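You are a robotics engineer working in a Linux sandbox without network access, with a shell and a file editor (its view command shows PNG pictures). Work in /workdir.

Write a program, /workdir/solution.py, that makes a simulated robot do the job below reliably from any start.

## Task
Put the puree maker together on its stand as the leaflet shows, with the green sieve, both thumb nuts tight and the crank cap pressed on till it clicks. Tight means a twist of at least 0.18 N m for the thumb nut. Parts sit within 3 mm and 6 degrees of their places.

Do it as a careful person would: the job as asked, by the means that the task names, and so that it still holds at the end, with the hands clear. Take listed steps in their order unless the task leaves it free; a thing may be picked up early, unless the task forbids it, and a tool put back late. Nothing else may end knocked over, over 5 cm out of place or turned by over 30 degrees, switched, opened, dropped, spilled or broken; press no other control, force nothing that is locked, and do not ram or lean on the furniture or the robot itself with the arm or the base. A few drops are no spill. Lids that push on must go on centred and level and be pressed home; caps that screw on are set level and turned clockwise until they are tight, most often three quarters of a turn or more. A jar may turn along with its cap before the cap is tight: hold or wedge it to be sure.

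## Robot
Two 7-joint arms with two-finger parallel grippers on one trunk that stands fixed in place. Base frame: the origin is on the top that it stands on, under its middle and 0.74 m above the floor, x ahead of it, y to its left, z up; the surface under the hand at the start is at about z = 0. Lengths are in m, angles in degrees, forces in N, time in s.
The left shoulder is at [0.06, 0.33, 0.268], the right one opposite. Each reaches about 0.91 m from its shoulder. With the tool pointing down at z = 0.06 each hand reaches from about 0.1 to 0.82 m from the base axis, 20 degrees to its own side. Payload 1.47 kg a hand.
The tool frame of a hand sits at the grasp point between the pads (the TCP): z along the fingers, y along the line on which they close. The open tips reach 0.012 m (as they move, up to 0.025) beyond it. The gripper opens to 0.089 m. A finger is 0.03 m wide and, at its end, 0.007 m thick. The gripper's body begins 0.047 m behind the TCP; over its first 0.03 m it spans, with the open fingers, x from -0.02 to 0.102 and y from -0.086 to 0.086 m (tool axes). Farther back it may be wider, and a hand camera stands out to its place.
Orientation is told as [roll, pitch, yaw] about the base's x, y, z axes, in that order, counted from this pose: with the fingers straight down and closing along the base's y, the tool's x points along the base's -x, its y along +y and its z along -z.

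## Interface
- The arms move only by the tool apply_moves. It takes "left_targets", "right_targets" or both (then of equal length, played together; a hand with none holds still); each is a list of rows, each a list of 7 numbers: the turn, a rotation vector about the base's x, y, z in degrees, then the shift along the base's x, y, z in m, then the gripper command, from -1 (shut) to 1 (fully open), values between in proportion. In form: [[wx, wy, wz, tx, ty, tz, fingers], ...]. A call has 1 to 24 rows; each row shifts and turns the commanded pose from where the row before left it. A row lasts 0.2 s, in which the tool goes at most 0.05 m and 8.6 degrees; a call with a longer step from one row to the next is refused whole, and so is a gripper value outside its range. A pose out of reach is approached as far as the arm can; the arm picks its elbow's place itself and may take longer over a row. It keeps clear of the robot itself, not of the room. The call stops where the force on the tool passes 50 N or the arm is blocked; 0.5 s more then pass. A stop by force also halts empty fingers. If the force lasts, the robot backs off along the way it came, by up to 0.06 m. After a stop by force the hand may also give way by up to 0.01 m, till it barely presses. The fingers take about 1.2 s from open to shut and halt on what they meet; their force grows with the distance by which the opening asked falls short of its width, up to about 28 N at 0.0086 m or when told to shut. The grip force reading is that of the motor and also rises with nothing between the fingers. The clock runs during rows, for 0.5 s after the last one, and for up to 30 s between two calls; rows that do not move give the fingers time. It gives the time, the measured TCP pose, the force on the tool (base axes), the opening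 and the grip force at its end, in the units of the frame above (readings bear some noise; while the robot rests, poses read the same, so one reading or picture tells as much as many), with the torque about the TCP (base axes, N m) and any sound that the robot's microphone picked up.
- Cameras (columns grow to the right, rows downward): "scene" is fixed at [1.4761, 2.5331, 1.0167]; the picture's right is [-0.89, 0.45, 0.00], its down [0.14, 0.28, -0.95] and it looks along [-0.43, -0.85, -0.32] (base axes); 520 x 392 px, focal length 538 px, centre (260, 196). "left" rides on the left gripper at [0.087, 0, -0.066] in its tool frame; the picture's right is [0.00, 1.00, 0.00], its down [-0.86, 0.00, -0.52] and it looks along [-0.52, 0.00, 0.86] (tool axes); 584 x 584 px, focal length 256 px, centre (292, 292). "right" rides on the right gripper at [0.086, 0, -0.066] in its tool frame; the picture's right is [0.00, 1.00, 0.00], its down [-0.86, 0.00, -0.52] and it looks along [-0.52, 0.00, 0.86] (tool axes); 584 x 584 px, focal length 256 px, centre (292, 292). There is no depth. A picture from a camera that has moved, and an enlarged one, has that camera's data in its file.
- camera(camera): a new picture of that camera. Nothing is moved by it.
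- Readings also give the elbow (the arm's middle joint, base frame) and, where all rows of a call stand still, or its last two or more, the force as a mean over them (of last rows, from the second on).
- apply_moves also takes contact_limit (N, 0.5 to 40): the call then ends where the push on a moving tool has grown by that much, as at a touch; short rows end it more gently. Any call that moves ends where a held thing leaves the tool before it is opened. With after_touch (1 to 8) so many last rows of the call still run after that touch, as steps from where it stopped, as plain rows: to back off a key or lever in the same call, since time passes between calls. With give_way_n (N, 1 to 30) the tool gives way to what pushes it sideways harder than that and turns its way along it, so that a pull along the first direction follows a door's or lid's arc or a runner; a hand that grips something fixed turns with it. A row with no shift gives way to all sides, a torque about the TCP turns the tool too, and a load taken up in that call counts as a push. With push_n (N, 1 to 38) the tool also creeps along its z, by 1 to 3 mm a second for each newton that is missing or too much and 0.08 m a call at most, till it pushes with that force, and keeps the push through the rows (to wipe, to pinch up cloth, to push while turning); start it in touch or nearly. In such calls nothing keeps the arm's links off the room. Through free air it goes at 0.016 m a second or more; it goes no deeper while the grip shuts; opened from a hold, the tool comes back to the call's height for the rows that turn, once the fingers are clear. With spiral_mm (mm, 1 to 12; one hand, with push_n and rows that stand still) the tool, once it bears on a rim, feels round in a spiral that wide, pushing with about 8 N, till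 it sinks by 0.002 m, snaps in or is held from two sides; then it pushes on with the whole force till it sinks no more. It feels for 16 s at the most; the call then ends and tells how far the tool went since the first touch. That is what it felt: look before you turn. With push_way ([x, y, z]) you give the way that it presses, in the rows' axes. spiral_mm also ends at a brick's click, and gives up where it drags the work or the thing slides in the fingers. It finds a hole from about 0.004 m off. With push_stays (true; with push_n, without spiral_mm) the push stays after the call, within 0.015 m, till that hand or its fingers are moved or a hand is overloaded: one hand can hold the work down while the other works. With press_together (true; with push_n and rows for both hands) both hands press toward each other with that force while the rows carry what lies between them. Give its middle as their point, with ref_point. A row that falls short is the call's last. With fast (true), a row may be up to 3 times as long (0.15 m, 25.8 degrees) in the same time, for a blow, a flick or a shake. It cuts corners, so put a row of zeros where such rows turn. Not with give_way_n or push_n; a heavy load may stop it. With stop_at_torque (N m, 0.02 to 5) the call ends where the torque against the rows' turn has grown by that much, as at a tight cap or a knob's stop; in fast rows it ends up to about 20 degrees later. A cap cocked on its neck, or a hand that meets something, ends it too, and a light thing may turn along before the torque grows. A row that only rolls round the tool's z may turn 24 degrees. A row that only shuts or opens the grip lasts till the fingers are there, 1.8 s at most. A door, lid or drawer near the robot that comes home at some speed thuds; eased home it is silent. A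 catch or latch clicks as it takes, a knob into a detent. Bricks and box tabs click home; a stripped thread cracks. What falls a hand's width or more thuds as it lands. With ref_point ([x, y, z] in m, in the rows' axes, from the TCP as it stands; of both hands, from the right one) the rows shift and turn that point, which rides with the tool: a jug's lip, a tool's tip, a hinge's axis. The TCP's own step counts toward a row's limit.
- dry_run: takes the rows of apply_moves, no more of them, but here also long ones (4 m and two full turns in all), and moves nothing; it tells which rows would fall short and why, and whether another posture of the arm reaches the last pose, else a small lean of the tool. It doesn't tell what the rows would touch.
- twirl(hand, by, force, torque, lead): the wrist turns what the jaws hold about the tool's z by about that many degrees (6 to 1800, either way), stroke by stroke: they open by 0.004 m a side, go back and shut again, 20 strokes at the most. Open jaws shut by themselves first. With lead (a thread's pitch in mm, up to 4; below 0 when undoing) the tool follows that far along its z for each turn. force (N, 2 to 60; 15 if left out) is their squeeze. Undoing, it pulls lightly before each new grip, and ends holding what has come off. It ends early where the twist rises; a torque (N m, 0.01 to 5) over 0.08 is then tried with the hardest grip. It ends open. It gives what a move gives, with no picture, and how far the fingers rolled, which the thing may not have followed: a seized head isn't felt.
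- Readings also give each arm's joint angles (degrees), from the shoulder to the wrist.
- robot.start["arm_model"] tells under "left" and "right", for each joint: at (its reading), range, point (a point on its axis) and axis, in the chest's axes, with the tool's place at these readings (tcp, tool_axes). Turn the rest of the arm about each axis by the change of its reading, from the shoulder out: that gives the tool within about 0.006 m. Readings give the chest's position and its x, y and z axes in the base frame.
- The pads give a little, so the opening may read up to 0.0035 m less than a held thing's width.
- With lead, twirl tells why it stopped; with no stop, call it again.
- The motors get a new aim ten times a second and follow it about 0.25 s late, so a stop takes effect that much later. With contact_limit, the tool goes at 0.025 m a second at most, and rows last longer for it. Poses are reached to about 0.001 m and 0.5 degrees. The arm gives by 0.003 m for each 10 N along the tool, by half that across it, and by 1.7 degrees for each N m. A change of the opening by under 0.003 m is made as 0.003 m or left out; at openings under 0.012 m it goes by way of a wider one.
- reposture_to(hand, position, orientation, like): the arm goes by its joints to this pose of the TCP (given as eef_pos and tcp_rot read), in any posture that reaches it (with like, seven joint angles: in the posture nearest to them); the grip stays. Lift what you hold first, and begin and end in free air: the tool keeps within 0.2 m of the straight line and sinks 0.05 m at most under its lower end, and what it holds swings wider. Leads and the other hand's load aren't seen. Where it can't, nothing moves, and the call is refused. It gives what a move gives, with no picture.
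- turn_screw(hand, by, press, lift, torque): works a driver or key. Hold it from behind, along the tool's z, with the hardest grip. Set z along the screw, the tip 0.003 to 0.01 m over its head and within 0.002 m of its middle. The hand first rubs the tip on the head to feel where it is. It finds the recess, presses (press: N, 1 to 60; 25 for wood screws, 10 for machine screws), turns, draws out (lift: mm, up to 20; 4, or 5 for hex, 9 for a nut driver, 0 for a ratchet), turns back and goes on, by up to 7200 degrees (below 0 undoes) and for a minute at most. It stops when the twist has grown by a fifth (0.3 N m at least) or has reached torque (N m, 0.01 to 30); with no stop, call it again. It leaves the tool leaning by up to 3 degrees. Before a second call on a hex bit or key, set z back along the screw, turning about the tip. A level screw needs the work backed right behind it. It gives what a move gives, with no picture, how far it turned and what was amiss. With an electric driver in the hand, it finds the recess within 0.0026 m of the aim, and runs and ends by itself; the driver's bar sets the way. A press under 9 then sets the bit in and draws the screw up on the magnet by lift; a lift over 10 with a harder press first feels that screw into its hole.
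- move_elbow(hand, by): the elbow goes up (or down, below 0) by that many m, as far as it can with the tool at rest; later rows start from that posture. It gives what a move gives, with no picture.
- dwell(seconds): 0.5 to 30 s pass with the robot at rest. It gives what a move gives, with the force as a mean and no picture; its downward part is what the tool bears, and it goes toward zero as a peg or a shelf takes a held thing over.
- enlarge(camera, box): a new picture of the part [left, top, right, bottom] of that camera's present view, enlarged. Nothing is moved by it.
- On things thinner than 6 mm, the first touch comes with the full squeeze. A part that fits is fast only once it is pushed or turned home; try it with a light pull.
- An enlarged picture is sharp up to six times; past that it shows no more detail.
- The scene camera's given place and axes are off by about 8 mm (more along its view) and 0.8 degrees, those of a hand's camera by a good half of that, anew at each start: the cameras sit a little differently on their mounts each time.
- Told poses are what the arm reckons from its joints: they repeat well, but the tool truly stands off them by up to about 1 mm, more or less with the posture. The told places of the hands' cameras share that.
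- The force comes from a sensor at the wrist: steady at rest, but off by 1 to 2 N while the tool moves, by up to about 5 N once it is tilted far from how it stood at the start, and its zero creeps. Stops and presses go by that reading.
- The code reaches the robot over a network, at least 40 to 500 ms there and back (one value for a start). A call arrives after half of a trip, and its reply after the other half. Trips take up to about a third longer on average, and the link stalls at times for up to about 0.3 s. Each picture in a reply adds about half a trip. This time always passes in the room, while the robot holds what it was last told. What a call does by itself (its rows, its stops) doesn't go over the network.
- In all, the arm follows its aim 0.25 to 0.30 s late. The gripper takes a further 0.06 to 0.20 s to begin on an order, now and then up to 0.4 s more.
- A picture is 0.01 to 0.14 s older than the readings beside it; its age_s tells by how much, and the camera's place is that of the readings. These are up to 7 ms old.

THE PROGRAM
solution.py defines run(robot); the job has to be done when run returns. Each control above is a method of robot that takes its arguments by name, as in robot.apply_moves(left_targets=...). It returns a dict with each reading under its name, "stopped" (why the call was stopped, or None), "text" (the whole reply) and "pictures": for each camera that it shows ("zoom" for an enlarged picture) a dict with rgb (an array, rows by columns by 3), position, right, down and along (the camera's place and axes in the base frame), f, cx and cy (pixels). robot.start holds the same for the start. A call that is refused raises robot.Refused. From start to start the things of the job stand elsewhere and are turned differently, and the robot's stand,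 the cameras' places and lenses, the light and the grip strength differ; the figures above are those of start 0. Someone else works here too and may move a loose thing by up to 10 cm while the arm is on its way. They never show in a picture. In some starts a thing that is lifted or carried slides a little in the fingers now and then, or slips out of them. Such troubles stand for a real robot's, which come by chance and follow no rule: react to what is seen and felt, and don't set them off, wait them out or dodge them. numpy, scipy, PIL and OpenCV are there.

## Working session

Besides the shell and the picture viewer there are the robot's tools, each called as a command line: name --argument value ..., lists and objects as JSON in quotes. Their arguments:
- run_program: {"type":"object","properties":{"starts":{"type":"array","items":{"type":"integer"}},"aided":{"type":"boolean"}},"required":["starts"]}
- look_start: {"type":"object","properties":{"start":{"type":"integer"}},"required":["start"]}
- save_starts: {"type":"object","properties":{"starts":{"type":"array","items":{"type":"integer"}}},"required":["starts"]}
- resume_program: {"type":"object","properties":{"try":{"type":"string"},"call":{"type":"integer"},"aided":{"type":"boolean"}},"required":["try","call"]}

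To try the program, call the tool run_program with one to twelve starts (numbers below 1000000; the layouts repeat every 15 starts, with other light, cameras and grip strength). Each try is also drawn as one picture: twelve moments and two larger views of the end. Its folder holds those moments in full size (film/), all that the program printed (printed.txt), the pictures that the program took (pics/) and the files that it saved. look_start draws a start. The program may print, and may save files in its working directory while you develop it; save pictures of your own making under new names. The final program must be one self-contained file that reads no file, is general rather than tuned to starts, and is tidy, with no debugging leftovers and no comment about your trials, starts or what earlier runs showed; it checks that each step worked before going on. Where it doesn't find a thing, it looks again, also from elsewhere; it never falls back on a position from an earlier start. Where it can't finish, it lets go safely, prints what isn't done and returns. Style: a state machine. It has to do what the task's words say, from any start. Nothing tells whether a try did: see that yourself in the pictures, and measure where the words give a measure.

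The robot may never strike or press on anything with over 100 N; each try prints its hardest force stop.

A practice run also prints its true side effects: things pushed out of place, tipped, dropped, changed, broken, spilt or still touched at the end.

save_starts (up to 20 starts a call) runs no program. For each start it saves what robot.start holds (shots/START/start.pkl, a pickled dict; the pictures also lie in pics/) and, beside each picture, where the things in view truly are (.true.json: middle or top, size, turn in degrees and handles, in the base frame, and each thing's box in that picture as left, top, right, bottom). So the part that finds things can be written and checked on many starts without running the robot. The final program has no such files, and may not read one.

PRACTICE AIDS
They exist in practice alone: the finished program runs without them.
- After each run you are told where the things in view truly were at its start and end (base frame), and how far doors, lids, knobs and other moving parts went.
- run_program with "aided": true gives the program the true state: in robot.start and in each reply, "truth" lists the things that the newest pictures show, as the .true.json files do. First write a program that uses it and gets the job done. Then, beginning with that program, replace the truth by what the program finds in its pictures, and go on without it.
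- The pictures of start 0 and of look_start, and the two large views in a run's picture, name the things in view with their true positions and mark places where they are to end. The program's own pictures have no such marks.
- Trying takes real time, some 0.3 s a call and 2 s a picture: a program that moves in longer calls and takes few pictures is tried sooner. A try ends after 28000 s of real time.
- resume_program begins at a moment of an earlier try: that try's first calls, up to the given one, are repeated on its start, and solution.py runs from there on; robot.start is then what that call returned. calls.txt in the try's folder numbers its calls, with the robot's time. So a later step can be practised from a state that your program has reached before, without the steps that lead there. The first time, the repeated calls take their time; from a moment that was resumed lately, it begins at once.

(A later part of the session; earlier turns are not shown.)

```bash
cd /workdir && cat src/g_plan.py
```

```text
# ---------------------------------------------------------------- planning

ALOFT, HOVER, LIFT, BACK_OFF = 0.36, 0.09, 0.03, 0.06
HARD = 25  # A plan that costs more is a last resort.
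ROUND = tuple(range(0, 360, 15))
LIKENESS = (1, 1, 1, 1, 1, 1, 0.3)  # How much each joint counts when postures are compared.
BULK = np.array([[(0.03, -0.016, 0), (0.103, 0.016, -0.053)],
                 [(-0.056, -0.045, 0), (0.0, 0.045, -0.078)],
                 [(-0.05, -0.055, 0), (0.05, 0.055, -0.15)]])


@dataclass
class Grasp:
    """The tool's pose in a part's frame, the width that the fingers read there, and a cost.

    A rough grasp is taken without measuring, and only serves to lay the part down again.
    """
    tool: Pose
    width: float
    cost: float
    rough: bool = False

    @property
    def opening(self):
        return min(self.width + 0.018, FULL_OPENING)


def rim_grasps(radius, z, slope, ways, leans=(0,)):
    """Grasps on a sloping wall, with the fingertips at that radius and height."""
    wall = Pose((radius, 0, z), turn(1, rad(slope)))
    return [Grasp(Pose(R=turn(2, rad(way))) @ wall @ Pose(R=turn(0, rad(lean)))
                  @ tool_at(tip_depth(0.005) * UP, rad(side)), 0.005, abs(lean) / 10)
            for way in ways for side in (90, -90) for lean in leans]


def pinch_grasps(width, z, yaws, offsets=(0,), leans=(0,)):
    """Grasps from above with the fingertips at height z, leaning about the closing line."""
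    return [Grasp(Pose((x, 0, z + 0.015 * abs(np.sin(rad(lean)))), turn(2, rad(yaw)) @ turn(1, rad(lean)))
                  @ tool_at(tip_depth(width) * UP, 0), width, abs(lean) / 10)
            for yaw in yaws for x in offsets for lean in leans]


def shallow_grasps(width, yaws):
    """Grasps on the very top of a low part, with the fingertips just above the stand's plate."""
    return [replace(grasp, cost=3) for grasp in pinch_grasps(width, PLATE_TOP + 0.0005, yaws)]


def fallen_grasps(rest, waist):
    """Grasps that close along the line about which a part has tipped over, the pads just clear of the table.

    They lean so that they still reach down when the part is turned back.
    """
    x, z, width = waist
    grip = rest.pose((x, 0, z))
    for lean, yaw in rad([(30, 180), (45, 180), (60, 0)]):
        aside = min(0, (grip[2] - 0.0015 - 0.005 * np.cos(lean)) / np.sin(lean) - 0.015)
        if aside > -0.017:
            tool = Pose(grip, turn(1, lean)) @ tool_at((aside, 0, tip_depth(width) - 0.005), yaw)
            yield Grasp(rest.pose.inverse() @ tool, width, 0, rough=True)


def any_grasps(thing):
    """Grasps from all sides on any narrow bit of a part, however it lies."""
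    skin, tip = thing.skin, tip_depth(0.02) * UP
    middle = Pose((skin.min(0) + skin.max(0)) * (0.5, 0.5, 0) + max(0, skin[:, 2].min() - PLATE_TOP) * UP)
    for z in np.arange(0.002, skin[:, 2].max() - middle.p[2] - 0.006, PLATE_TOP / 2):
        for grasp in pinch_grasps(0.02, z, ROUND, np.arange(-0.042, 0.043, 0.007), range(-60, 31, 15)):
            tool = middle @ grasp.tool
            x, y, depth = (tool.inverse()(skin) - tip).T
            between, beside = y[(abs(x) < 0.011) & (depth < -0.005)], y[(abs(x) < 0.02) & (depth < 0.003)]
            bite = len(between) / len(skin)
            if bite > 0.07 and np.ptp(beside) < min(np.ptp(between) + 0.004, 0.034):
                tool, width = tool @ Pose((0, (beside.min() + beside.max()) / 2, 0)), np.ptp(beside)
                if clearance(tool, width + 0.018, skin) > 0.004:
                    yield Grasp(thing.pose.inverse() @ tool, width, grasp.cost + 6 * ramp(bite, 0.2, 0.07), rough=True)


@dataclass
class Step:
    """How one part is taken and where it belongs.

    x, z and yaws (degrees) give its place on the stand.  It can first touch at the height `entry`
    above that place, and slides down by itself to the height `rest`.
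    The spare grasps only serve to take it out of a tight spot; a step without yaws does only that.
    If it has fallen over it is taken by its waist (x, z and width) and turned back by so many degrees at a time;
    where there is no room for that, it is first moved, maybe by one of the grasps on its foot.
    """
    name: str
    x: float
    z: float
    yaws: tuple
    entry: float
    rest: float
    grasps: list
    spare: list
    waist: tuple
    back: float = 90
    foot: list = field(default_factory=list)

    def places(self, stand):
        return [stand @ Pose.level(self.x, 0, self.z, yaw) for yaw in rad(self.yaws)]


LEANS = (-24, -13, 13, 24)
ANY_LEAN = (0, *LEANS)
BETWEEN_EARS, BESIDE_EARS = (75, 90, 105, 255, 270, 285), (45, 60, 120, 135, 225, 240, 300, 315)
STEPS = [
    Step("bowl", 0, 0.012, ROUND, 0.008, 0,
         rim_grasps(0.0458, 0.034, 9, ROUND), rim_grasps(0.0458, 0.034, 9, ROUND, (-18, 18)), (0, 0.006, 0.076), 125),
    Step("hopper", 0, 0.0675, (0, 180), 0.032, 0,
         rim_grasps(0.053, 0.0345, 29, BETWEEN_EARS), rim_grasps(0.053, 0.0345, 29, BESIDE_EARS),
         (-POST, 0.047, 0.026), 120, rim_grasps(0.0385, 0.012, 180, ROUND)),
    Step("green sieve", 0, 0.0705, ROUND, 0.014, 0,
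         pinch_grasps(0.013, 0.005, ROUND, leans=ANY_LEAN), [], (0, 0, 0.082), 105),
    Step("paddle", 0, 0.0735, (0, 120, 240), 0.016, 0,
         pinch_grasps(0.011, 0.036, ROUND, leans=ANY_LEAN), [], (0, 0.058, 0.011)),
    Step("bridge bar", 0, 0.1175, (0, 180), 0.045, 0,
         pinch_grasps(0.016, 0.0015, (0, 180), (-0.031, 0.031)),
         pinch_grasps(0.016, 0.0015, (0, 180), (-0.031, 0.031), LEANS)
         + pinch_grasps(0.016, 0.0015, (0, 180), (-0.055, 0.055), ANY_LEAN) + shallow_grasps(0.025, ROUND),
         (-0.037, 0.0035, 0.016), 120),
    *(Step(which + " thumb nut", x, 0.1255, ROUND, 0.018, 0.0075,
           pinch_grasps(0.0275, 0.004, ROUND),
           pinch_grasps(0.0275, 0.004, ROUND, leans=LEANS) + shallow_grasps(0.0275, ROUND), (0, 0.009, 0.0275))
      for which, x in zip(("first", "second"), ENDS)),
    Step("crank", 0, 0.1375, (-60,), 0.025, 0,
         pinch_grasps(0.0245, 0.002, (0, 180)),
         pinch_grasps(0.0245, 0.002, (0, 180), leans=LEANS) + pinch_grasps(0.02, 0.018, ROUND, (0.052,), ANY_LEAN),
         (0.052, 0.031, 0.02)),
    Step("crank cap", 0, 0.1495, ROUND, 0.013, 0.005,
         pinch_grasps(0.023, 0.004, ROUND),
         pinch_grasps(0.023, 0.004, ROUND, leans=LEANS) + shallow_grasps(0.023, ROUND), (0, 0.009, 0.023))]


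def hand_boxes(width):
    """The hand and all that lies behind it, as boxes in the tool frame."""
    boxes = np.concatenate([gripper_boxes(width), BULK])
    boxes[:, 0, 2] = -0.3
    return boxes


def clearance(tool, width, points):
    """The least distance from the hand to points it could touch."""
    boxes = hand_boxes(width)
    lowest = tool(boxes[0, 1] * (CUBE * (2, 2, 0) - (1, 1, -1)))[:, 2].min()
    points = points[(points[:, 2] > lowest - 0.001) & (norm(points[:, :2] - tool.p[:2]) < 0.25)]
    local = tool.inverse()(points).T
    x, y, z = (np.maximum(0, np.maximum(low[:, None] - along, along - high[:, None]))
               for along, low, high in zip(local, boxes[:, 0].T, boxes[:, 1].T))
    return np.sqrt((x * x + y * y + z * z).min(initial=0.01))


def crowding(tool, width, points):
    """A cost for little room round the hand, infinite where it would not fit."""
    room = clearance(tool, width, points)
    return np.inf if room < 0.003 else 16 * max(0, 1 - room / 0.018) ** 3


def hidden(thing, eye, points):
    """The share of a thing that others, given by points on them, hide from an eye."""
    targets = thing.cloud[::len(thing.cloud) // 10, None]
    points = points[(points[:, 2] > 0.03) & (norm(points[:, :2] - thing.middle[:2]) < 0.15)]
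    offsets, rays = points - targets, unit(eye - targets)
    along = (offsets * rays).sum(2, keepdims=True).clip(0.01)
    return np.mean((norm(offsets - along * rays) < 0.006).any(1))


def posture_for(hand, pose, like=None):
    """The best joint angles for a pose and their cost; near the given ones, if any."""
    arm = hand.arm
    q = arm.postures(pose)
    q = q[abs(q[:, 4]) < rad(100)]
    if not len(q):
        return None, np.inf
    elbow, wrist = arm.forward(q)[:2]
    cost = arm.strain(q) + 30 * np.maximum(0, 0.33 - elbow[:, 2])
    limbs = np.r_[np.linspace(elbow, wrist, 6), np.linspace(wrist, pose((0, 0, -0.25)), 3)][..., :2]
    for column, radius in (((0, 0), 0.08), (arm.shoulder[:2] * (1, -1), 0.13)):
        cost += 10 * np.maximum(0, 1 - (norm(limbs - column).min(0) - radius) / 0.05) ** 2
    span = np.linspace(arm.shoulder, wrist, 12)[..., :2]  # An arm that reaches round the mast cannot swing back freely.
    cost += 6 * ramp(norm(span).min(0), 0.1, 0.07)
    wrist_line = pose(np.linspace(-0.06, -0.3, 9)[:, None] * UP)
    cost += 10 * ramp(norm(wrist_line - arm.shoulder * (1, -1, 1)).min(), 0.195, 0.17) ** 2
    if like is not None:
        cost += (np.maximum(0, abs(q - like) - rad([15, 60, 15, 70, 30, 60, 20])) ** 2).sum(1) * 4
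    return q[cost.argmin()], cost.min()


def aloft(hand, pose):
    """A pose high above the given one, drawn in or out to where the arm is at ease."""
    out = (pose.p - hand.arm.shoulder) * (1, 1, 0)
    return pose.shifted(unit(out) * min(0, 0.6 - norm(out))).at_height(ALOFT)


def backed(tool, distance):
    return tool.shifted(-distance * tool.R[:, 2])


@dataclass
class Plan:
    """A hand, its grasp, the part's goal (aside, or on the stand), and the postures on the way."""
    cost: float
    hand: Hand
    grasp: Grasp
    goal: Pose
    aside: bool
    pick: np.ndarray
    place: np.ndarray
    stage: np.ndarray = None


def hard(plan):
    return plan is None or plan.cost > HARD


class Planner:
    """Finds the best way to bring a part to its place, or else a step nearer to it."""

    def __init__(self, step, scene, hands):
        self.step, self.scene, self.hands, self.thing = step, scene, hands, scene[step.name]
        self.points, self.known = scene.obstacles(but=self.thing), {}
        self.tree = cKDTree(self.points)

    def best(self):
        """The best plan, or None; the more roundabout kinds are only tried where there is no easy one."""
        step, skin = self.step, self.thing.skin
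        if self.thing.askew:
            grasps = [replace(grasp, rough=True) for grasp in step.grasps + step.spare]
            direct = [*self.settings_aside(grasps), *(self.rightings() if self.thing.rest.tip > 70 else ())]
            easy, roundabout = 12 if skin[:, 2].min() > 2 * PLATE_TOP else HARD, self.shiftings()
        elif np.mean(skin[:, 2] < self.scene.floor(skin) - 0.003) > 0.07 and (plan := self.best_shifting()):
            return plan  # It lies half on the stand's plate.
        elif self.thing.rest.tip:
            direct, easy, roundabout = list(self.rightings()), 7, self.shiftings()
        else:
            direct = [plan for hand in self.hands for plan in self.plans(
                hand, step.grasps, [(place, 0) for place in step.places(hand.stand)], False)]
            easy, roundabout = 7, self.settings_aside(step.grasps + step.spare)
        return self.first_of(plan for plan in direct if plan.cost < easy) or self.first_of(chain(direct, roundabout))

    def best_shifting(self):
        return self.first_of(self.shiftings())

    def first_of(self, plans):
        """The cheapest of the plans whose grasp can be reached from high above."""
        for plan in sorted(plans, key=lambda plan: plan.cost):
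            tool = self.thing.pose @ plan.grasp.tool
            hover = backed(tool, HOVER)
            stage = aloft(plan.hand, hover)
            way = [tool, *(hover.toward(stage, share) for share in np.linspace(0, 1, 8))]
            plan.stage, cost = posture_for(plan.hand, stage, plan.pick)
            if cost < 20 and all(clearance(pose, plan.grasp.opening, self.points) > 0.003 for pose in way):
                return plan
        return None

    def fouls(self, tool, grasp):
        """Whether the hand would sink into the floor or, in a rough grasp, close on another thing as well."""
        corners = tool(np.concatenate([low + CUBE * (high - low) for low, high in hand_boxes(grasp.opening)]))
        sinks = (corners[:, 2] < self.scene.floor(corners) - 0.001).any()
        return sinks or grasp.rough and clearance(tool, 0, self.points) < 0.001

    def rate(self, hand, part, grasp, rise):
        """The posture for a grasp on the part in some pose, and its cost."""
        tool = part @ grasp.tool
        key = (hand.side, grasp.rough, *np.round(tool.p, 3), *np.round(tool.R, 2).ravel())
            room = np.inf if self.fouls(tool, grasp) else crowding(tool, grasp.opening, self.points)
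            q, cost = posture_for(hand, tool) if room < np.inf else (None, np.inf)
            if q is not None:
                cost += room + posture_for(hand, backed(tool, HOVER).shifted(rise * UP), q)[1] / 2
                cost += sum(5 * ramp(deg(abs(q - other) * LIKENESS).max(), 40, 10) for other in hand.shunned)
                if grasp.rough:
                    forearm = hand.arm.limbs(q)[13:-3]
                    gap = (self.tree.query(forearm[:, :3])[0] - forearm[:, 3]).min()
                    cost += 10 * ramp(gap, 0.07, 0.045) if gap > 0.045 else np.inf
            self.known[key] = q, cost

    def picks(self, hand, grasps):
        for grasp in grasps:
            q, cost = self.rate(hand, self.thing.pose, grasp, 0.08)
            if cost < np.inf:
                eye = backed(self.thing.pose @ grasp.tool, HOVER)(hand.lens.p)
                yield cost + grasp.cost + 12 * hidden(self.thing, eye, self.points), q, grasp

    def plans(self, hand, grasps, goals, aside=True):
        """Plans with the best of the grasps, for goals given with the cost of what is left to do from there."""
        for pick_cost, pick, grasp in sorted(self.picks(hand, grasps), key=lambda item: item[0])[:8 if aside else 40]:
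            for goal, cost in goals:
                place, place_cost = self.rate(hand, goal, grasp, 0)
                if cost + place_cost < np.inf:
                    cost += pick_cost + place_cost + 0.15 * abs(place - pick).sum()
                    yield Plan(cost, hand, grasp, goal, aside, pick, place)

    def settings_aside(self, grasps):
        """Plans that stand the part in the open, with the cost of bringing it to its place from there."""
        def least(hand, poses, grasp):
            return min((self.rate(hand, pose, grasp, 0)[1] for pose in poses), default=0)

        ways = [(hand, grasp, 4.5 + grasp.cost + least(hand, self.step.places(hand.stand), grasp))
                for hand, grasp in product(self.hands, self.step.grasps)]
        spots = [(spot, min(HARD, *(cost + least(hand, [spot], grasp) for hand, grasp, cost in ways)))
                 for spot in self.scene.free_spots(self.thing, 6)]
        for hand in self.hands:
            yield from self.plans(hand, grasps, spots)

    def open_ground(self, back):
        """Free places for the part, turned back by so many degrees, and the cost of righting it from there."""
        rest, waist = self.thing.rest, self.step.waist
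        after = self.thing.shape.rest(rest.tip - back, rest.roll)
        then = list(product(self.hands, fallen_grasps(after, waist))) if after.tip > 70 else ()
        goals = [spot @ after.pose for spot in self.scene.free_spots(self.thing, 12)]
        return [(goal, min((6 + self.rate(hand, goal, grasp, 0.08)[1] for hand, grasp in then), default=0)
                 + 6 * (after.tip == 180)) for goal in goals]

    def rightings(self):
        """Plans that turn a fallen part back, onto its side or so far that it drops upright."""
        rest, goals = self.thing.rest, self.open_ground(self.step.back)
        rolls = self.thing.shape.twins if rest.tip == 180 else [Pose()]
        for hand, grasp, roll in product(self.hands, fallen_grasps(rest, self.step.waist), rolls):
            if not self.thing.askew or clearance(self.thing.pose @ grasp.tool, grasp.opening, self.thing.skin) > 0.002:
                drops = [(goal.shifted(0.015 * UP) @ roll.inverse(), cost) for goal, cost in goals]
                yield from self.plans(hand, [replace(grasp, tool=roll @ grasp.tool)], drops)

    def shiftings(self):
        """Plans that take the part anyhow and lay it in the open as it lies."""
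        grasps = [*any_grasps(self.thing), *(replace(grasp, rough=True) for grasp in self.step.foot)]
        goals = self.open_ground(0)
        for hand in self.hands:
            yield from self.plans(hand, grasps, goals)


def early_steps(todo, scene, hands):
    """Steps that set aside the parts which, even if a little nearer to the stand, would get hard to take."""
    def cost(step, scene):
        planner = Planner(step, scene, hands)
        if hard(plan := planner.best()):
            plan = planner.best_shifting() or plan
        return plan.cost + HARD * plan.grasp.rough if plan else 100

    later, steps = copy(scene), []
    later.things = [copy(thing) for thing in scene.things]
    for step in todo:
        aside, thing = replace(step, yaws=()), later[step.name]
        if thing.pose:
            thing.pose = thing.pose.shifted(0.008 * unit(scene.stand.pose.p - thing.pose.p))
            if (delayed := cost(step, later)) > 9 and cost(aside, scene) < delayed - 1.5:
                steps.append(aside)
        thing.pose = step.places(scene.stand.pose)[0]
    return steps


def carry_paths(plan, start, end, held, shape, points):
    """Ways for the tool from above start to above end that keep hand and part clear, low ones first.

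    A thumb nut has no business above the open hopper, so it goes round that if it can.
    """
    shares, levels = np.linspace(0, 1, 49), np.arange(LIFT, 0.33, 0.02)
    _, _, swept, frames = plan.hand.arm.forward(plan.pick + shares[:, None] * (plan.place - plan.pick))
    swing = np.unwrap([Pose(R=frame @ frames[0].T).yaw for frame in frames])[-1]
    swing += wrap(Pose(R=end.R @ start.R.T).yaw - swing)
    line = start.p + shares[:, None] * (end.p - start.p)
    bow = swept - swept[0] - shares[:, None] * (swept[-1] - swept[0])
    tracks = [(line + bow, 0), (line, 0)]
    if shape is NUT:
        across = np.sin(np.pi * shares)[:, None] * unit(np.cross(UP, end.p - start.p))
        tracks += [(line + side * across, abs(side) / 2) for side in (-0.04, 0.04, -0.08, 0.08, -0.12, 0.12)]
        tracks = [(track, cost + np.mean(norm((track - plan.hand.stand.p)[:, :2]) < 0.074)) for track, cost in tracks]
    under = start.p[2] - (start @ held).p[2]
    trees = [cKDTree(points[points[:, 2] > level - 0.02, :2]) for level in levels]

    def least_height(tool):
        margin = min(0.02, *(0.008 + 0.3 * norm((tool.p - other.p)[:2]) for other in (start, end)))
        part = (tool @ held)(shape.cloud)[:, :2]
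        return next((z for z, tree in zip(levels + under, trees) if tree.query(part)[0].min() > margin
                     and clearance(tool.at_height(z), plan.grasp.width, points) > margin), ALOFT)

    ways = []
    for (track, cost), turns in product(tracks, (shares, ramp(shares, 0.4, 1), ramp(shares, 0, 0.6))):
        tools = [Pose(p, turn(2, swing * share) @ start.R) for p, share in zip(track, turns)]
        need = np.array([least_height(tool) for tool in tools])
        need[[0, -1]] = np.maximum(need[[0, -1]], (start.p[2], end.p[2]))
        need = np.array([need[max(i - 4, 0):i + 5].max() for i in range(0, len(tools), 4)])
        heights = np.minimum(np.maximum.accumulate(need), np.maximum.accumulate(need[::-1])[::-1])
        ways.append((round(cost + heights.mean() + heights.max(), 2), heights, tools[::4]))
    for floor, (_, heights, tools) in product((0, 0.14, 0.24), sorted(ways, key=lambda way: way[0])):
        yield [tool.at_height(max(z, floor)) for tool, z in zip(tools, heights)]


def viewpoints(thing, scene, hands):
    """Hands and postures for a slanting look at a thing from up to three sides."""
    points, choices = scene.obstacles(but=thing), []
    for hand, way, spin in product(hands, rad(ROUND[::2]), rad([0, -40, 40])):
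        tool = tool_at((*thing.middle[:2] - 0.14 * np.array([np.cos(way), np.sin(way)]), ALOFT), way + spin)
        q, cost = posture_for(hand, tool)
        if cost < 10:
            choices.append((cost + abs(spin) + 30 * hidden(thing, tool(hand.lens.p), points), way, hand, q))
    choices.sort(key=lambda choice: choice[0])
    chosen = []
    for apart, (cost, way, hand, q) in product(rad([80, 50]), choices):
        if len(chosen) < 3 and cost < choices[0][0] + 12 and all(abs(wrap(way - other[0])) > apart for other in chosen):
            chosen.append((way, hand, q))
    return sorted(((hand, q) for _, hand, q in chosen), key=lambda choice: choice[0].side)
```

```bash
cd /workdir && cat src/d_view.py src/e_scene.py
```

```text
# ---------------------------------------------------------------- seeing

WOOD = np.array([147.0, 110.0, 74.5], np.float32)
CUBE = np.array([(x, y, z) for x in (0, 1) for y in (0, 1) for z in (0, 1)])
BALL = np.concatenate([arc(np.cos(a), np.sin(a), rad(np.arange(0, 360, 30))) for a in rad([-60, -30, 0, 30, 60])])
NEARBY = 0.035
PLANAR, ASKEW = (0.01, 0.01, 1e-6, 1e-6, 1e-6, 0.3), (0.004, 0.004, 0.004, 0.1, 0.1, 0.1)
MAST = np.array([(0, 0, z, 0.045) for z in np.arange(0, 0.6, 0.04)])


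def ramp(x, zero, one):
    return np.clip((x - zero) / (one - zero), 0, 1)


def tip_depth(width):
    """How far the fingertips reach beyond the TCP at an opening."""
    return np.interp(width, [0, 0.011, 0.027, 0.045, 0.068, 0.089], [0.0247, 0.0253, 0.0252, 0.0238, 0.0197, 0.0124])


@lru_cache(maxsize=64)
def gripper_boxes(width):
    """The fingers and the body as boxes (lowest and highest corner) in the tool frame."""
    w, tip = width / 2, tip_depth(width)
    finger = np.array([[(-0.015, w, -0.05), (0.015, w + 0.007, tip)],
                       [(-0.015, w, -0.05), (0.015, w + 0.013, tip - 0.009)],
                       [(-0.017, w, -0.05), (0.017, w + 0.03, tip - 0.038)],
                       [(-0.02, w, -0.06), (0.02, w + 0.046, tip - 0.052)]])
    body = [[(-0.03, -0.052, -0.085), (0.03, 0.052, -0.047)]]
    return np.concatenate([finger, np.sort(finger * (1, -1, 1), 1), body])


def told_pose(picture):
    axes = np.c_[picture["right"], picture["down"], picture["along"]]
    return Pose(picture["position"], Rotation.from_matrix(axes).as_matrix())


class View:
    """One picture of a hand camera, with the spheres (x, y, z, radius) that the arms filled then."""

    def __init__(self, picture, hand, limbs):
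        self.told = told_pose(picture)
        self.f, self.centre = picture["f"], np.array([picture["cx"], picture["cy"]]) - 0.5
        self.raw = cv2.GaussianBlur(np.asarray(picture["rgb"], np.float32), (0, 0), 0.8)
        self.hand, self.tool, self.width, self.limbs = hand, hand.pose, hand.width, limbs

    @property
    def camera(self):
        return self.told @ self.hand.mount

    def pixels(self, local):
        return self.centre + self.f * local[..., :2] / np.maximum(local[..., 2:], 0.004)

    def project(self, points):
        return self.pixels(self.camera.inverse()(points))

    def sample(self, image, pixels):
        pixels = pixels.astype(np.float32)
        return cv2.remap(image, pixels[..., 0], pixels[..., 1], cv2.INTER_LINEAR)

    def cover(self, mask, points, margin=2):
        """Clear the mask where the convex hull of the points shows."""
        pixels = self.project(points).clip(-20000, 20000)
        hull = cv2.convexHull(np.round(pixels).astype(np.int32))
        cv2.fillConvexPoly(mask, hull, 0)
        cv2.polylines(mask, [hull], True, 0, 2 * margin)

    def open_part(self):
        """A mask of the pixels that the gripper does not hide."""
        mask = np.ones(self.raw.shape[:2], np.float32)
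        for low, high in gripper_boxes(self.width):
            self.cover(mask, self.tool(low + CUBE * (high - low)), 4)
        return mask

    def open_table(self):
        """A mask of the pixels that no part of the robot hides."""
        mask = self.open_part()
        mask[:2], mask[-2:], mask[:, :2], mask[:, -2:] = 0, 0, 0, 0
        for sphere in np.r_[self.limbs, MAST]:
            if self.camera.inverse()(sphere[:3])[2] > sphere[3] + 0.03:
                self.cover(mask, sphere[:3] + sphere[3] * BALL)
        return mask

    @cached_property
    def colours(self):
        """How much each pixel belongs to each class of colour."""
        rgb = self.raw * self.hand.gain
        log, light = np.log(rgb + 8), rgb.mean(2)
        a, b = log[..., 0] - log[..., 1], log[..., 2] - log[..., 1]
        found = {
            "yellow": ramp(b, -0.65, -0.9) * ramp(a, -0.2, -0.05),
            "red": ramp(a, 0.42, 0.6),
            "green": ramp(a, -0.1, -0.3) * ramp(b, -0.15, -0.23),
            "mint": ramp(a, -0.08, -0.14) * ramp(b, -0.25, -0.17) * ramp(b, 0.1, 0.02) * ramp(light, 45, 62),
            "blue": ramp(b - a, 0.2, 0.4) * ramp(b, 0.05, 0.12)}
        plain = 1 - np.max(list(found.values()), 0)
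        warm = ramp(a - b, 0.2, 0.45)
        found["dark"] = plain * np.maximum((1 - warm) * ramp(light, 105, 80), ramp(light, 55, 40))
        found["light"] = plain * (1 - warm) * ramp(light, 80, 105)
        found["wood"] = plain * warm * ramp(light, 40, 55)
        return found

    def edges(self, shape, local, reach, mask):
        """Search across the shape's visible edges, the shape standing at `local` in the camera frame.

        Gives the model points, the edge pixels, their normals, and where an edge was found.
        """
        model, normals, tangents, tones, shown = shape.outline(local.inverse().p)
        points, normals = local(model), normals @ local.R.T
        pixels = self.pixels(points)
        along = unit(self.pixels(local(model + 1e-4 * tangents)) - pixels)
        across = along[:, ::-1] * (1, -1)
        across *= np.sign(((self.pixels(points + 1e-4 * normals) - pixels) * across).sum(1))[:, None]
        span = np.clip(reach * self.f / np.median(points[:, 2]), 3, 60)
        steps = np.arange(-span - 1, span + 1.1, 0.5)
        usable = shown & (self.sample(mask, pixels[None])[0] > 0.99)
        lines = pixels[:, None] + across[:, None] * steps[:, None]
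        colours = sum(self.sample(self.raw, lines + k * along[:, None]) for k in (-1.5, 0, 1.5)) / 3
        profile = (colours * self.hand.gain * tones[:, None]).sum(2)
        clear = self.sample(mask, lines) > 0.99
        drop = (profile[:, :-4] - profile[:, 4:]) * clear[:, :-4] * clear[:, 4:]
        steps, rows = steps[2:-2], np.arange(len(points))
        best = np.argmax(drop * np.exp(-0.5 * (steps / span) ** 2), 1).clip(1, len(steps) - 2)
        a, b, c = (drop[rows, best + k] for k in (-1, 0, 1))
        offset = steps[best] + 0.5 * np.clip((c - a) / np.maximum(2 * (2 * b - a - c), 1e-6), -1, 1)
        strong = b > np.minimum(5, 1.5 + 0.05 * colours.mean((1, 2)))
        return model[usable], (pixels + across * offset[:, None])[usable], across[usable], strong[usable]


def fit(shape, views, place, spread, reaches, start=0):
    """Fit the parameters x of place(x, view), the shape's pose in that view's camera frame.

    They are expected round 0 with the given spread.  Gives them, and the share of the edges that agree.
    """
    x, spread = np.zeros(len(spread)) + start, np.array(spread)
    masks = [view.open_part() for view in views]
    for reach in reaches:
        found = [view.edges(shape, place(x, view), reach, mask) for view, mask in zip(views, masks)]
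        strong = np.concatenate([edges[3] for edges in found])
        if strong.sum() < 10:
            return x, 0.0
        scale = np.concatenate([np.full(len(edges[0]), place(x, view).p[2] / view.f)
                                for view, edges in zip(views, found)])

        def misses(x):
            return scale * np.concatenate([((view.pixels(place(x, view)(points)) - at) * normals).sum(1)
                                           for view, (points, at, normals, _) in zip(views, found)])

        noise = np.maximum(0.5 * scale, 0.0001)
        for _ in range(4):
            miss = misses(x)
            slope = np.stack([(misses(x + 1e-3 * step) - miss) / 1e-3 for step in np.diag(spread)], 1)
            weight = strong / noise ** 2 / (1 + (miss / np.maximum(noise, reach / 4)) ** 2) ** 2
            weight *= 30 * len(views) / strong.sum()
            x = x - spread * np.linalg.solve(slope.T * weight @ slope + np.eye(len(x)),
                                             slope.T * weight @ miss + x / spread)
    return x, np.mean(strong & (abs(misses(x)) < 3 * noise + 0.0001))


def nudge(x):
    """The pose given by a shift and a rotation vector."""
    return Pose(x[:3], rotmat(x[3:6]))


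def locate(shape, views, guess, spread=PLANAR, reaches=(0.006, 0.003, 0.0015, 0.0007, 0.0005)):
    """A shape's pose near a guess, and the share of its edges that agree."""
    spread = np.array(spread) * (1, 1, 1, 1, 1, 1 if shape.repeat else 1e-6)
    found = []
    for start in (guess @ spin for spin in shape.spins):
        x, quality = fit(shape, views, lambda x, view: view.camera.inverse() @ start @ nudge(x), spread, reaches)
        found.append((start @ nudge(x), quality))
    return max(found, key=lambda item: item[1])


def contrast(shape, views, masks, reach):
    """A function that rates many poses at once by how the shape stands out within `reach` of its edges.

    Poses that sink into the table lose; upright ones win a tie.
    """
    images = [cv2.GaussianBlur(np.dstack([view.raw * view.hand.gain, view.colours[shape.colour] * mask]), (0, 0),
                               reach * view.f / (2 * view.camera.p[2])) for view, mask in zip(views, masks)]

    def rate(p, R):
        total = 0
        for view, image, mask in zip(views, images, masks):
            origins, turned = view.camera.inverse()(p)[:, None], view.camera.R.T @ R
            points, normals, _, tones, shown = shape.outline(-(origins @ turned)[:, 0])
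            points, normals = points @ np.swapaxes(turned, 1, 2) + origins, normals @ np.swapaxes(turned, 1, 2)
            pixels = view.pixels(points)
            across = unit(view.pixels(points + 1e-4 * normals) - pixels) * reach * view.f / points[..., 2:]
            inner, outer = view.sample(image, pixels - across), view.sample(image, pixels + across)
            steps = np.clip(((inner - outer)[..., :3] * tones).sum(2) / 15, -0.3, 1)
            values = (steps + inner[..., 3] / 2 - outer[..., 3] / 4) * shown * view.sample(mask, pixels)
            total += values.sum(1) / shown.sum(1).clip(len(tones) / 3)
        lowest = (p[:, 2:] + R[:, 2] @ shape.corners[::4].T).min(1)
        return total / len(views) + 20 * np.minimum(0, lowest + 0.003) + 0.03 * R[:, 2, 2]

    return rate


def locate_askew(shape, views, masks, supports):
    """The pose of a shape that lies at any tilt just above one of the given points, or None.

    Many poses are drawn at random, and the best of them climb in ever smaller steps.
    """
    along = np.cumsum(norm(np.diff(shape.edges[:, :3], axis=0)).clip(0, 0.006))
    few = shape.only(np.searchsorted(along, np.linspace(0, along[-1], 80)))
    centre, random = shape.corners.mean(0), np.random.default_rng(0)
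    levers = np.sqrt(2 * (shape.corners.var(0).sum() - shape.corners.var(0)))
    rate = contrast(few, views, masks, 0.008)

    def draw(count):
        yaws, rolls = random.uniform(0, 2 * np.pi, (2, count))
        R = turn(2, yaws) @ turn(1, random.normal(0, 1.1, count)) @ turn(2, rolls)
        p = random.choice(supports, count) + random.normal(centre[2] * UP, 0.012, (count, 3)) - R @ centre
        return p, R, rate(p, R)

    p, R, scores = map(np.concatenate, zip(*(draw(1000) for _ in range(30 + len(supports) // 8))))
    for reach, count in ((0.008, 1500), (0.005, 600), (0.003, 250), (0.0015, 100)):
        best, rate = np.argsort(-scores)[:count], contrast(few, views, masks, reach)
        p, R, scores = p[best], R[best], rate(p[best], R[best])
        for _ in range(50):
            shift, spin = random.normal(0, reach * random.uniform(0.1, 1.2, (count, 1)), (2, count, 3))
            new_R = R @ Rotation.from_rotvec(spin / levers).as_matrix()
            new_p = p + shift + (R - new_R) @ centre
            better = (new_scores := rate(new_p, new_R)) > scores
            p[better], R[better], scores[better] = new_p[better], new_R[better], new_scores[better]
    fits = [locate(shape, views, Pose(p[i], R[i]), ASKEW) for i in np.argsort(-scores)[:24:3]]
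    scores = [quality + rate(pose.p[None], pose.R[None])[0] for pose, quality in fits]
    note("  askew", max(scores), fits[np.argmax(scores)][1], fits[np.argmax(scores)][0](centre), deg(fits[np.argmax(scores)][0].tilt))
    return fits[np.argmax(scores)][0] if max(scores) > (1.0 if len(views) > 2 else 1.1) else None


# ---------------------------------------------------------------- the table

def sheet(across, up):
    """Points in the plane of the leaflet, whose frame lies mid its lower edge with x to the back."""
    across, up = (grid.ravel() for grid in np.meshgrid(across, up))
    return np.c_[0.155 * up, 0.21 * across, 0.265 * up]


LEAFLET_HULL = np.r_[sheet([-1, 1], [0, 1]), slab(0, 0.2, 0.21, 0.0)]
LEAFLET_CLOUD = np.r_[sheet(np.linspace(-1, 1, 22), np.linspace(0, 1, 18)), Solid(slab(0, 0.2, 0.21, 0.01)).border()[0]]


def find_leaflet(views, stand):
    """The pose of the leaflet, which faces the stand, and how well it fits."""
    maps = [(view.colours["light"] - view.colours["wood"]) * view.open_table() for view in views]

    def best(candidates, inset):
        span = np.linspace(0.05, 0.95, 6)
        inner = np.r_[sheet([inset - 1, 1 - inset], span), sheet(2 * span - 1, [inset, 1 - inset])]
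        outer = np.r_[sheet([-inset - 1, 1 + inset], span), sheet(2 * span - 1, [-inset, 1 + inset])]
        points = np.r_[inner, outer * (1, 1, 0) + np.maximum(outer[:, 2:], 0) * UP]
        points = points @ np.swapaxes(turn(2, candidates[:, 2]), 1, 2) + candidates[:, None] * (1, 1, 0)
        seen = sum(view.sample(paper, view.project(points)) for view, paper in zip(views, maps))
        scores = (seen[:, :len(inner)] - seen[:, len(inner):]).mean(1)
        return candidates[scores.argmax()], scores.max()

    way, distance, skew = (grid.ravel() for grid in np.meshgrid(
        rad(np.arange(0, 360, 6)), np.arange(0.12, 0.5, 0.03), rad(np.arange(-48, 49, 8))))
    found, score = best(np.c_[stand.p[:2] + distance[:, None] * np.c_[np.cos(way), np.sin(way)], way + skew], 0.15)
    around = np.stack(np.meshgrid(*[np.arange(-3, 4)] * 3), -1).reshape(-1, 3)
    for step in (0.008, 0.003):
        found, _ = best(found + around * (step, step, 3 * step), 10 * step)
    return Pose.level(*found[:2], 0, found[2]), score


@dataclass(eq=False)
class Thing:
    """A thing, where it is, and how it lies there; its rest is None while that is in doubt."""
    name: str
    shape: Shape
    rest: Rest
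    pose: Pose = None
    mounted: bool = False
    false_spots: list = field(default_factory=list)

    @property
    def hulls(self):
        return [self.pose(solid.corners) for solid in self.shape.solids]

    @property
    def cloud(self):
        return self.pose(self.shape.corners if self.pose.tilt > 0.5 else self.shape.cloud)

    @property
    def skin(self):
        return self.pose(self.shape.skin)

    @property
    def askew(self):
        return self.rest not in (None, *self.shape.rests)

    @property
    def middle(self):
        return self.pose(self.rest.pose.inverse().p) if self.rest else self.cloud.mean(0)


class Scene:
    """What is known of the things on the table."""

    def __init__(self, feet):
        self.leaflet, self.feet = None, feet
        self.columns = np.concatenate([disc(radius, z, *foot, sides=40) for z in np.arange(0.02, 0.2, 0.03)
                                       for foot, radius in [((0, 0), 0.038)] + [(foot, 0.072) for foot in feet]])
        self.things = [Thing(name, shape, shape.rests[0]) for name, shape in (
            ("stand", STAND), ("crock", CROCK), ("hopper", HOPPER), ("bowl", BOWL), ("green sieve", SIEVE),
            ("red sieve", COARSE_SIEVE), ("bridge bar", BAR), ("paddle", PADDLE), ("crank", CRANK),
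            ("first thumb nut", NUT), ("second thumb nut", NUT), ("crank cap", CAP))]
        self.stand = self.things[0]
        self.stand.mounted = True

    def __getitem__(self, name):
        return next(thing for thing in self.things if thing.name == name)

    def floor(self, points):
        """The height of what is under points: the stand's plate or the table."""
        beyond = np.maximum(0, abs(self.stand.pose.inverse()(points)[..., :2]) - (0.09, 0.04))
        return PLATE_TOP * (norm(beyond) < 0.0255)

    def match(self, shape, rests, views, masks, middle, half, cell=None):
        """The best score, pose and rest of a shape lying within a square about a point.

        Only in a small square is it known from where the views see it, so that its sides count.
        """
        cell, middle, loose = cell or shape.cell, middle * (1, 1, 0), shape is not STAND
        steps = np.arange(-half - shape.radius - 0.03, half + shape.radius + 0.03, cell)
        grid = np.stack(np.broadcast_arrays(middle[0] + steps, middle[1] + steps[:, None], 0), -1)
        grid[..., 2] = self.floor(grid) if loose else 0
        maps = [view.colours[shape.colour] - view.colours["wood"] - loose * view.colours["mint"] for view in views]
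        plans = np.array([view.sample(shown * mask, view.project(grid + shape.level * UP))
                          for view, shown, mask in zip(views, maps, masks)])
        rows, columns = np.nonzero(plans.max(0) > 0.5)
        best = 0.0, Pose(), rests[0]
        if not len(rows):
            return best
        pad = int(shape.radius / cell) + 6
        part = np.s_[max(rows.min() - pad, 0):rows.max() + pad, max(columns.min() - pad, 0):columns.max() + pad]
        allowed = (abs(grid[part] - middle)[..., :2] <= half).all(2)
        eyes = [view.camera.p - middle if half <= NEARBY else 10 * UP for view in views]
        for rest in rests:
            for yaw in shape.yaws(rest, cell):
                pose = Pose.level(0, 0, 0, yaw) @ rest.pose
                scores = allowed * np.mean([
                    cv2.filter2D(plan[part], -1, shape.template(pose, eye, cell), borderType=cv2.BORDER_CONSTANT)
                    for plan, eye in zip(plans, eyes)], 0)
                if scores.max() > best[0]:
                    best = scores.max(), pose.shifted(grid[part].reshape(-1, 3)[scores.argmax()]), rest
        return best

    def search(self, thing, views, masks, middle=None, half=0.6, least=0.6):
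        """Where a thing shows best in the views, or None; by default anywhere below the cameras."""
        shape, found = thing.shape, []
        rests = [thing.rest] if thing.rest else shape.rests
        for view, mask in zip(views, masks):
            mask = mask.copy()
            for spot in thing.false_spots:
                view.cover(mask, spot)
            around = view.camera.p if middle is None else middle
            score, pose, rest = self.match(shape, rests, [view], [mask], around, half)
            if score > 0.45 and half > NEARBY:
                score, pose, rest = self.match(shape, rests, [view], [mask], pose(rest.pose.inverse().p), NEARBY)
            found.append((score, pose, rest, view))
        score, pose, rest, view = max(found, key=lambda item: item[0])
        if score < least:
            return None
        refined, quality = (pose, 0) if rest.tip else locate(shape, [view], pose)
        return refined if quality > 0.5 else pose

    def search_askew(self, thing, views, middle, half):
        """The pose of a thing about a point, whatever it leans or lies on, or None."""
        if thing.shape in (NUT, CAP):  # Their edges do not tell their tilt.
            return None
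        masks = [view.open_table() for view in views]
        for (view, mask), hull in product(zip(views, masks), [self.leaflet(LEAFLET_HULL), *thing.false_spots]):
            view.cover(mask, hull)
        table = np.stack(np.meshgrid(*[np.arange(-half, half, 0.01)] * 2, 0), -1).reshape(-1, 3) + middle * (1, 1, 0)
        points = np.unique(np.r_[table, self.obstacles(but=thing)].round(2), axis=0)
        return locate_askew(thing.shape, views, masks, points[abs(points - middle)[:, :2].max(1) < half])

    def settled(self, shape, pose):
        """The pose and rest of a shape found in some pose, put right if it lies in one of its usual ways."""
        for rest in shape.rests:
            ground = min((pose @ twin @ rest.pose.inverse() for twin in shape.twins), key=lambda ground: ground.tilt)
            floor = self.floor(ground.p)
            if ground.tilt < rad(12 if rest.tip else 6) and abs(ground.p[2] - floor) < 0.005:
                return Pose.level(*ground.p[:2], floor, ground.yaw) @ rest.pose, rest
        return pose, shape.rest(deg(pose.tilt), deg(np.arctan2(pose.R[2, 1], -pose.R[2, 0])))

    def identify(self, thing, views):
        """Tell from close views how a thing lies; False if it is not there."""
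        shape = thing.shape
        if found := self.search_askew(thing, views, thing.middle, 0.05):
            pose, rest = self.settled(shape, found)
        else:
            masks = [view.open_table() for view in views]
            score, pose, rest = self.match(shape, shape.rests, views, masks, thing.middle, 0.025, shape.cell / 2)
            note("  match", score)
            if score < 0.55:
                return False
        refined, quality = (pose, 0) if rest.tip else locate(shape, views, pose)
        thing.pose, thing.rest = refined if quality > 0.4 else pose, rest
        note("  EXAMINE", len(views), "askew" * thing.askew, rest.tip, rest.roll, pose.p, deg(pose.yaw))
        return True

    def find_stand(self, views):
        """Find the stand and the leaflet, whose side of it is its back; False unless both show."""
        pose = self.search(self.stand, views, [view.open_table() for view in views])
        if pose is None:
            return False
        self.leaflet, score = find_leaflet(views, pose)
        note("leaflet", score)
        self.stand.pose = pose @ Pose.level(0, 0, 0, np.pi * (pose.inverse()(self.leaflet.p)[1] < 0))
        return score > 2

    def calibrate(self, hand, views):
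        """Fit a camera's mount, and the stand's pose as that arm sees it, to views from all round; False if bad."""
        stand, hand.mount = self.stand, Pose()
        seen = [self.search(stand, [view], [view.open_table()], stand.pose.p, 0.06) or stand.pose for view in views]
        middle = np.mean([pose.p for pose in seen], 0)
        spin = np.median([wrap(pose.yaw - stand.pose.yaw, np.pi) for pose in seen])
        shift = np.mean([(middle - pose.p) @ view.told.R for pose, view in zip(seen, views)], 0)

        def standing(x):
            return Pose.level(*middle[:2] + x[6:8], 0, stand.pose.yaw + spin + x[8])

        x, quality = fit(STAND, views, lambda x, view: (view.told @ nudge(x)).inverse() @ standing(x),
                         [0.004] * 3 + [0.008] * 3 + [0.01, 0.01, 0.03],
                         (0.016, 0.012, 0.008, 0.004, 0.002, 0.001, 0.001), np.r_[shift, np.zeros(6)])
        note("cal", hand.side, x[:6] * 1000, standing(x).p * 1000, deg(standing(x).yaw), quality)
        if quality > 0.55:
            hand.mount, hand.stand, stand.pose = nudge(x), standing(x), standing(x)
        return quality > 0.55

    def update(self, views):
        """Find the things on the table: where they were, else close by, else anywhere; large ones first.

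        Gives those that have turned up or moved.
        """
        masks, moved = [view.open_table() for view in views], []

        def cover(hulls):
            for (view, mask), hull in product(zip(views, masks), hulls):
                view.cover(mask, hull)

        def shows(thing):
            return max(view.sample(mask, view.project(thing.cloud[None])).mean() for view, mask in zip(views, masks))

        cover([self.leaflet(LEAFLET_HULL)])
        fixed = [thing for thing in self.things if thing.mounted or thing.pose and thing.askew]
        cover([hull for thing in fixed for hull in thing.hulls if hull[:, 2].max() > PLATE_TOP])
        pending = [thing for thing in self.things if thing not in fixed]
        for half in (0.015, 0.13, None):
            for thing in [thing for thing in pending if (thing.pose is None) == (half is None)]:
                before, shape = thing.pose, thing.shape
                if before is None:
                    found = self.search(thing, views, masks)
                else:
                    found = self.search(thing, views, masks, thing.middle, half, 0.6 if shows(thing) > 0.9 else 0.8)
                if found is None:
                    continue
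                if before and found.tilt < 0.5:
                    spin = wrap(found.yaw - before.yaw, shape.repeat) if shape.repeat and shape is not NUT else 0
                    found = Pose.level(*found.p, before.yaw + spin)
                if before is None or cKDTree(before(shape.cloud)).query(found(shape.cloud))[0].max() > 0.012:
                    moved.append(thing)
                thing.pose = found
                pending.remove(thing)
                cover(thing.hulls)
        return moved

    def obstacles(self, but=None):
        """Points on all things but one."""
        skins = [thing.skin for thing in self.things if thing.pose and thing is not but]
        return np.concatenate(skins + [self.leaflet(LEAFLET_CLOUD), self.columns])

    def free_spots(self, thing, count):
        """Poses at the best few places on the table with room all round for a thing and the hand."""
        known = np.array([*self.feet, self.leaflet.p[:2], *(other.pose.p[:2] for other in self.things if other.pose)])
        spots = np.stack(np.meshgrid(np.arange(0, 0.7, 0.02), np.arange(-0.7, 0.7, 0.02)), -1).reshape(-1, 2)
        spots = spots[Delaunay(known).find_simplex(spots) >= 0]
        points = np.r_[self.obstacles(but=thing), self.stand.pose.at_height(0.07)(HOPPER.cloud)]
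        room = np.min([cKDTree(points[points[:, 2] > z, :2]).query(spots)[0] - max(thing.shape.radius + 0.025, need)
                       for z, need in ((-1, 0.05), (0.06, 0.09))], 0)
        reach = np.min([abs(norm(spots - foot) - 0.38) for foot in self.feet], 0)
        merit = 4 * np.minimum(room, 0.03) - reach - 0.3 * norm(spots - self.stand.pose.p[:2])
        chosen = []
        for spot in spots[np.argsort(-merit)][room[np.argsort(-merit)] > -0.015]:
            if len(chosen) < count and all(norm(spot - other) > 0.05 for other in chosen):
                chosen.append(spot)
        return [Pose.level(*spot, 0, yaw) for spot in chosen for yaw in rad(np.arange(0, 360, 45))]
```

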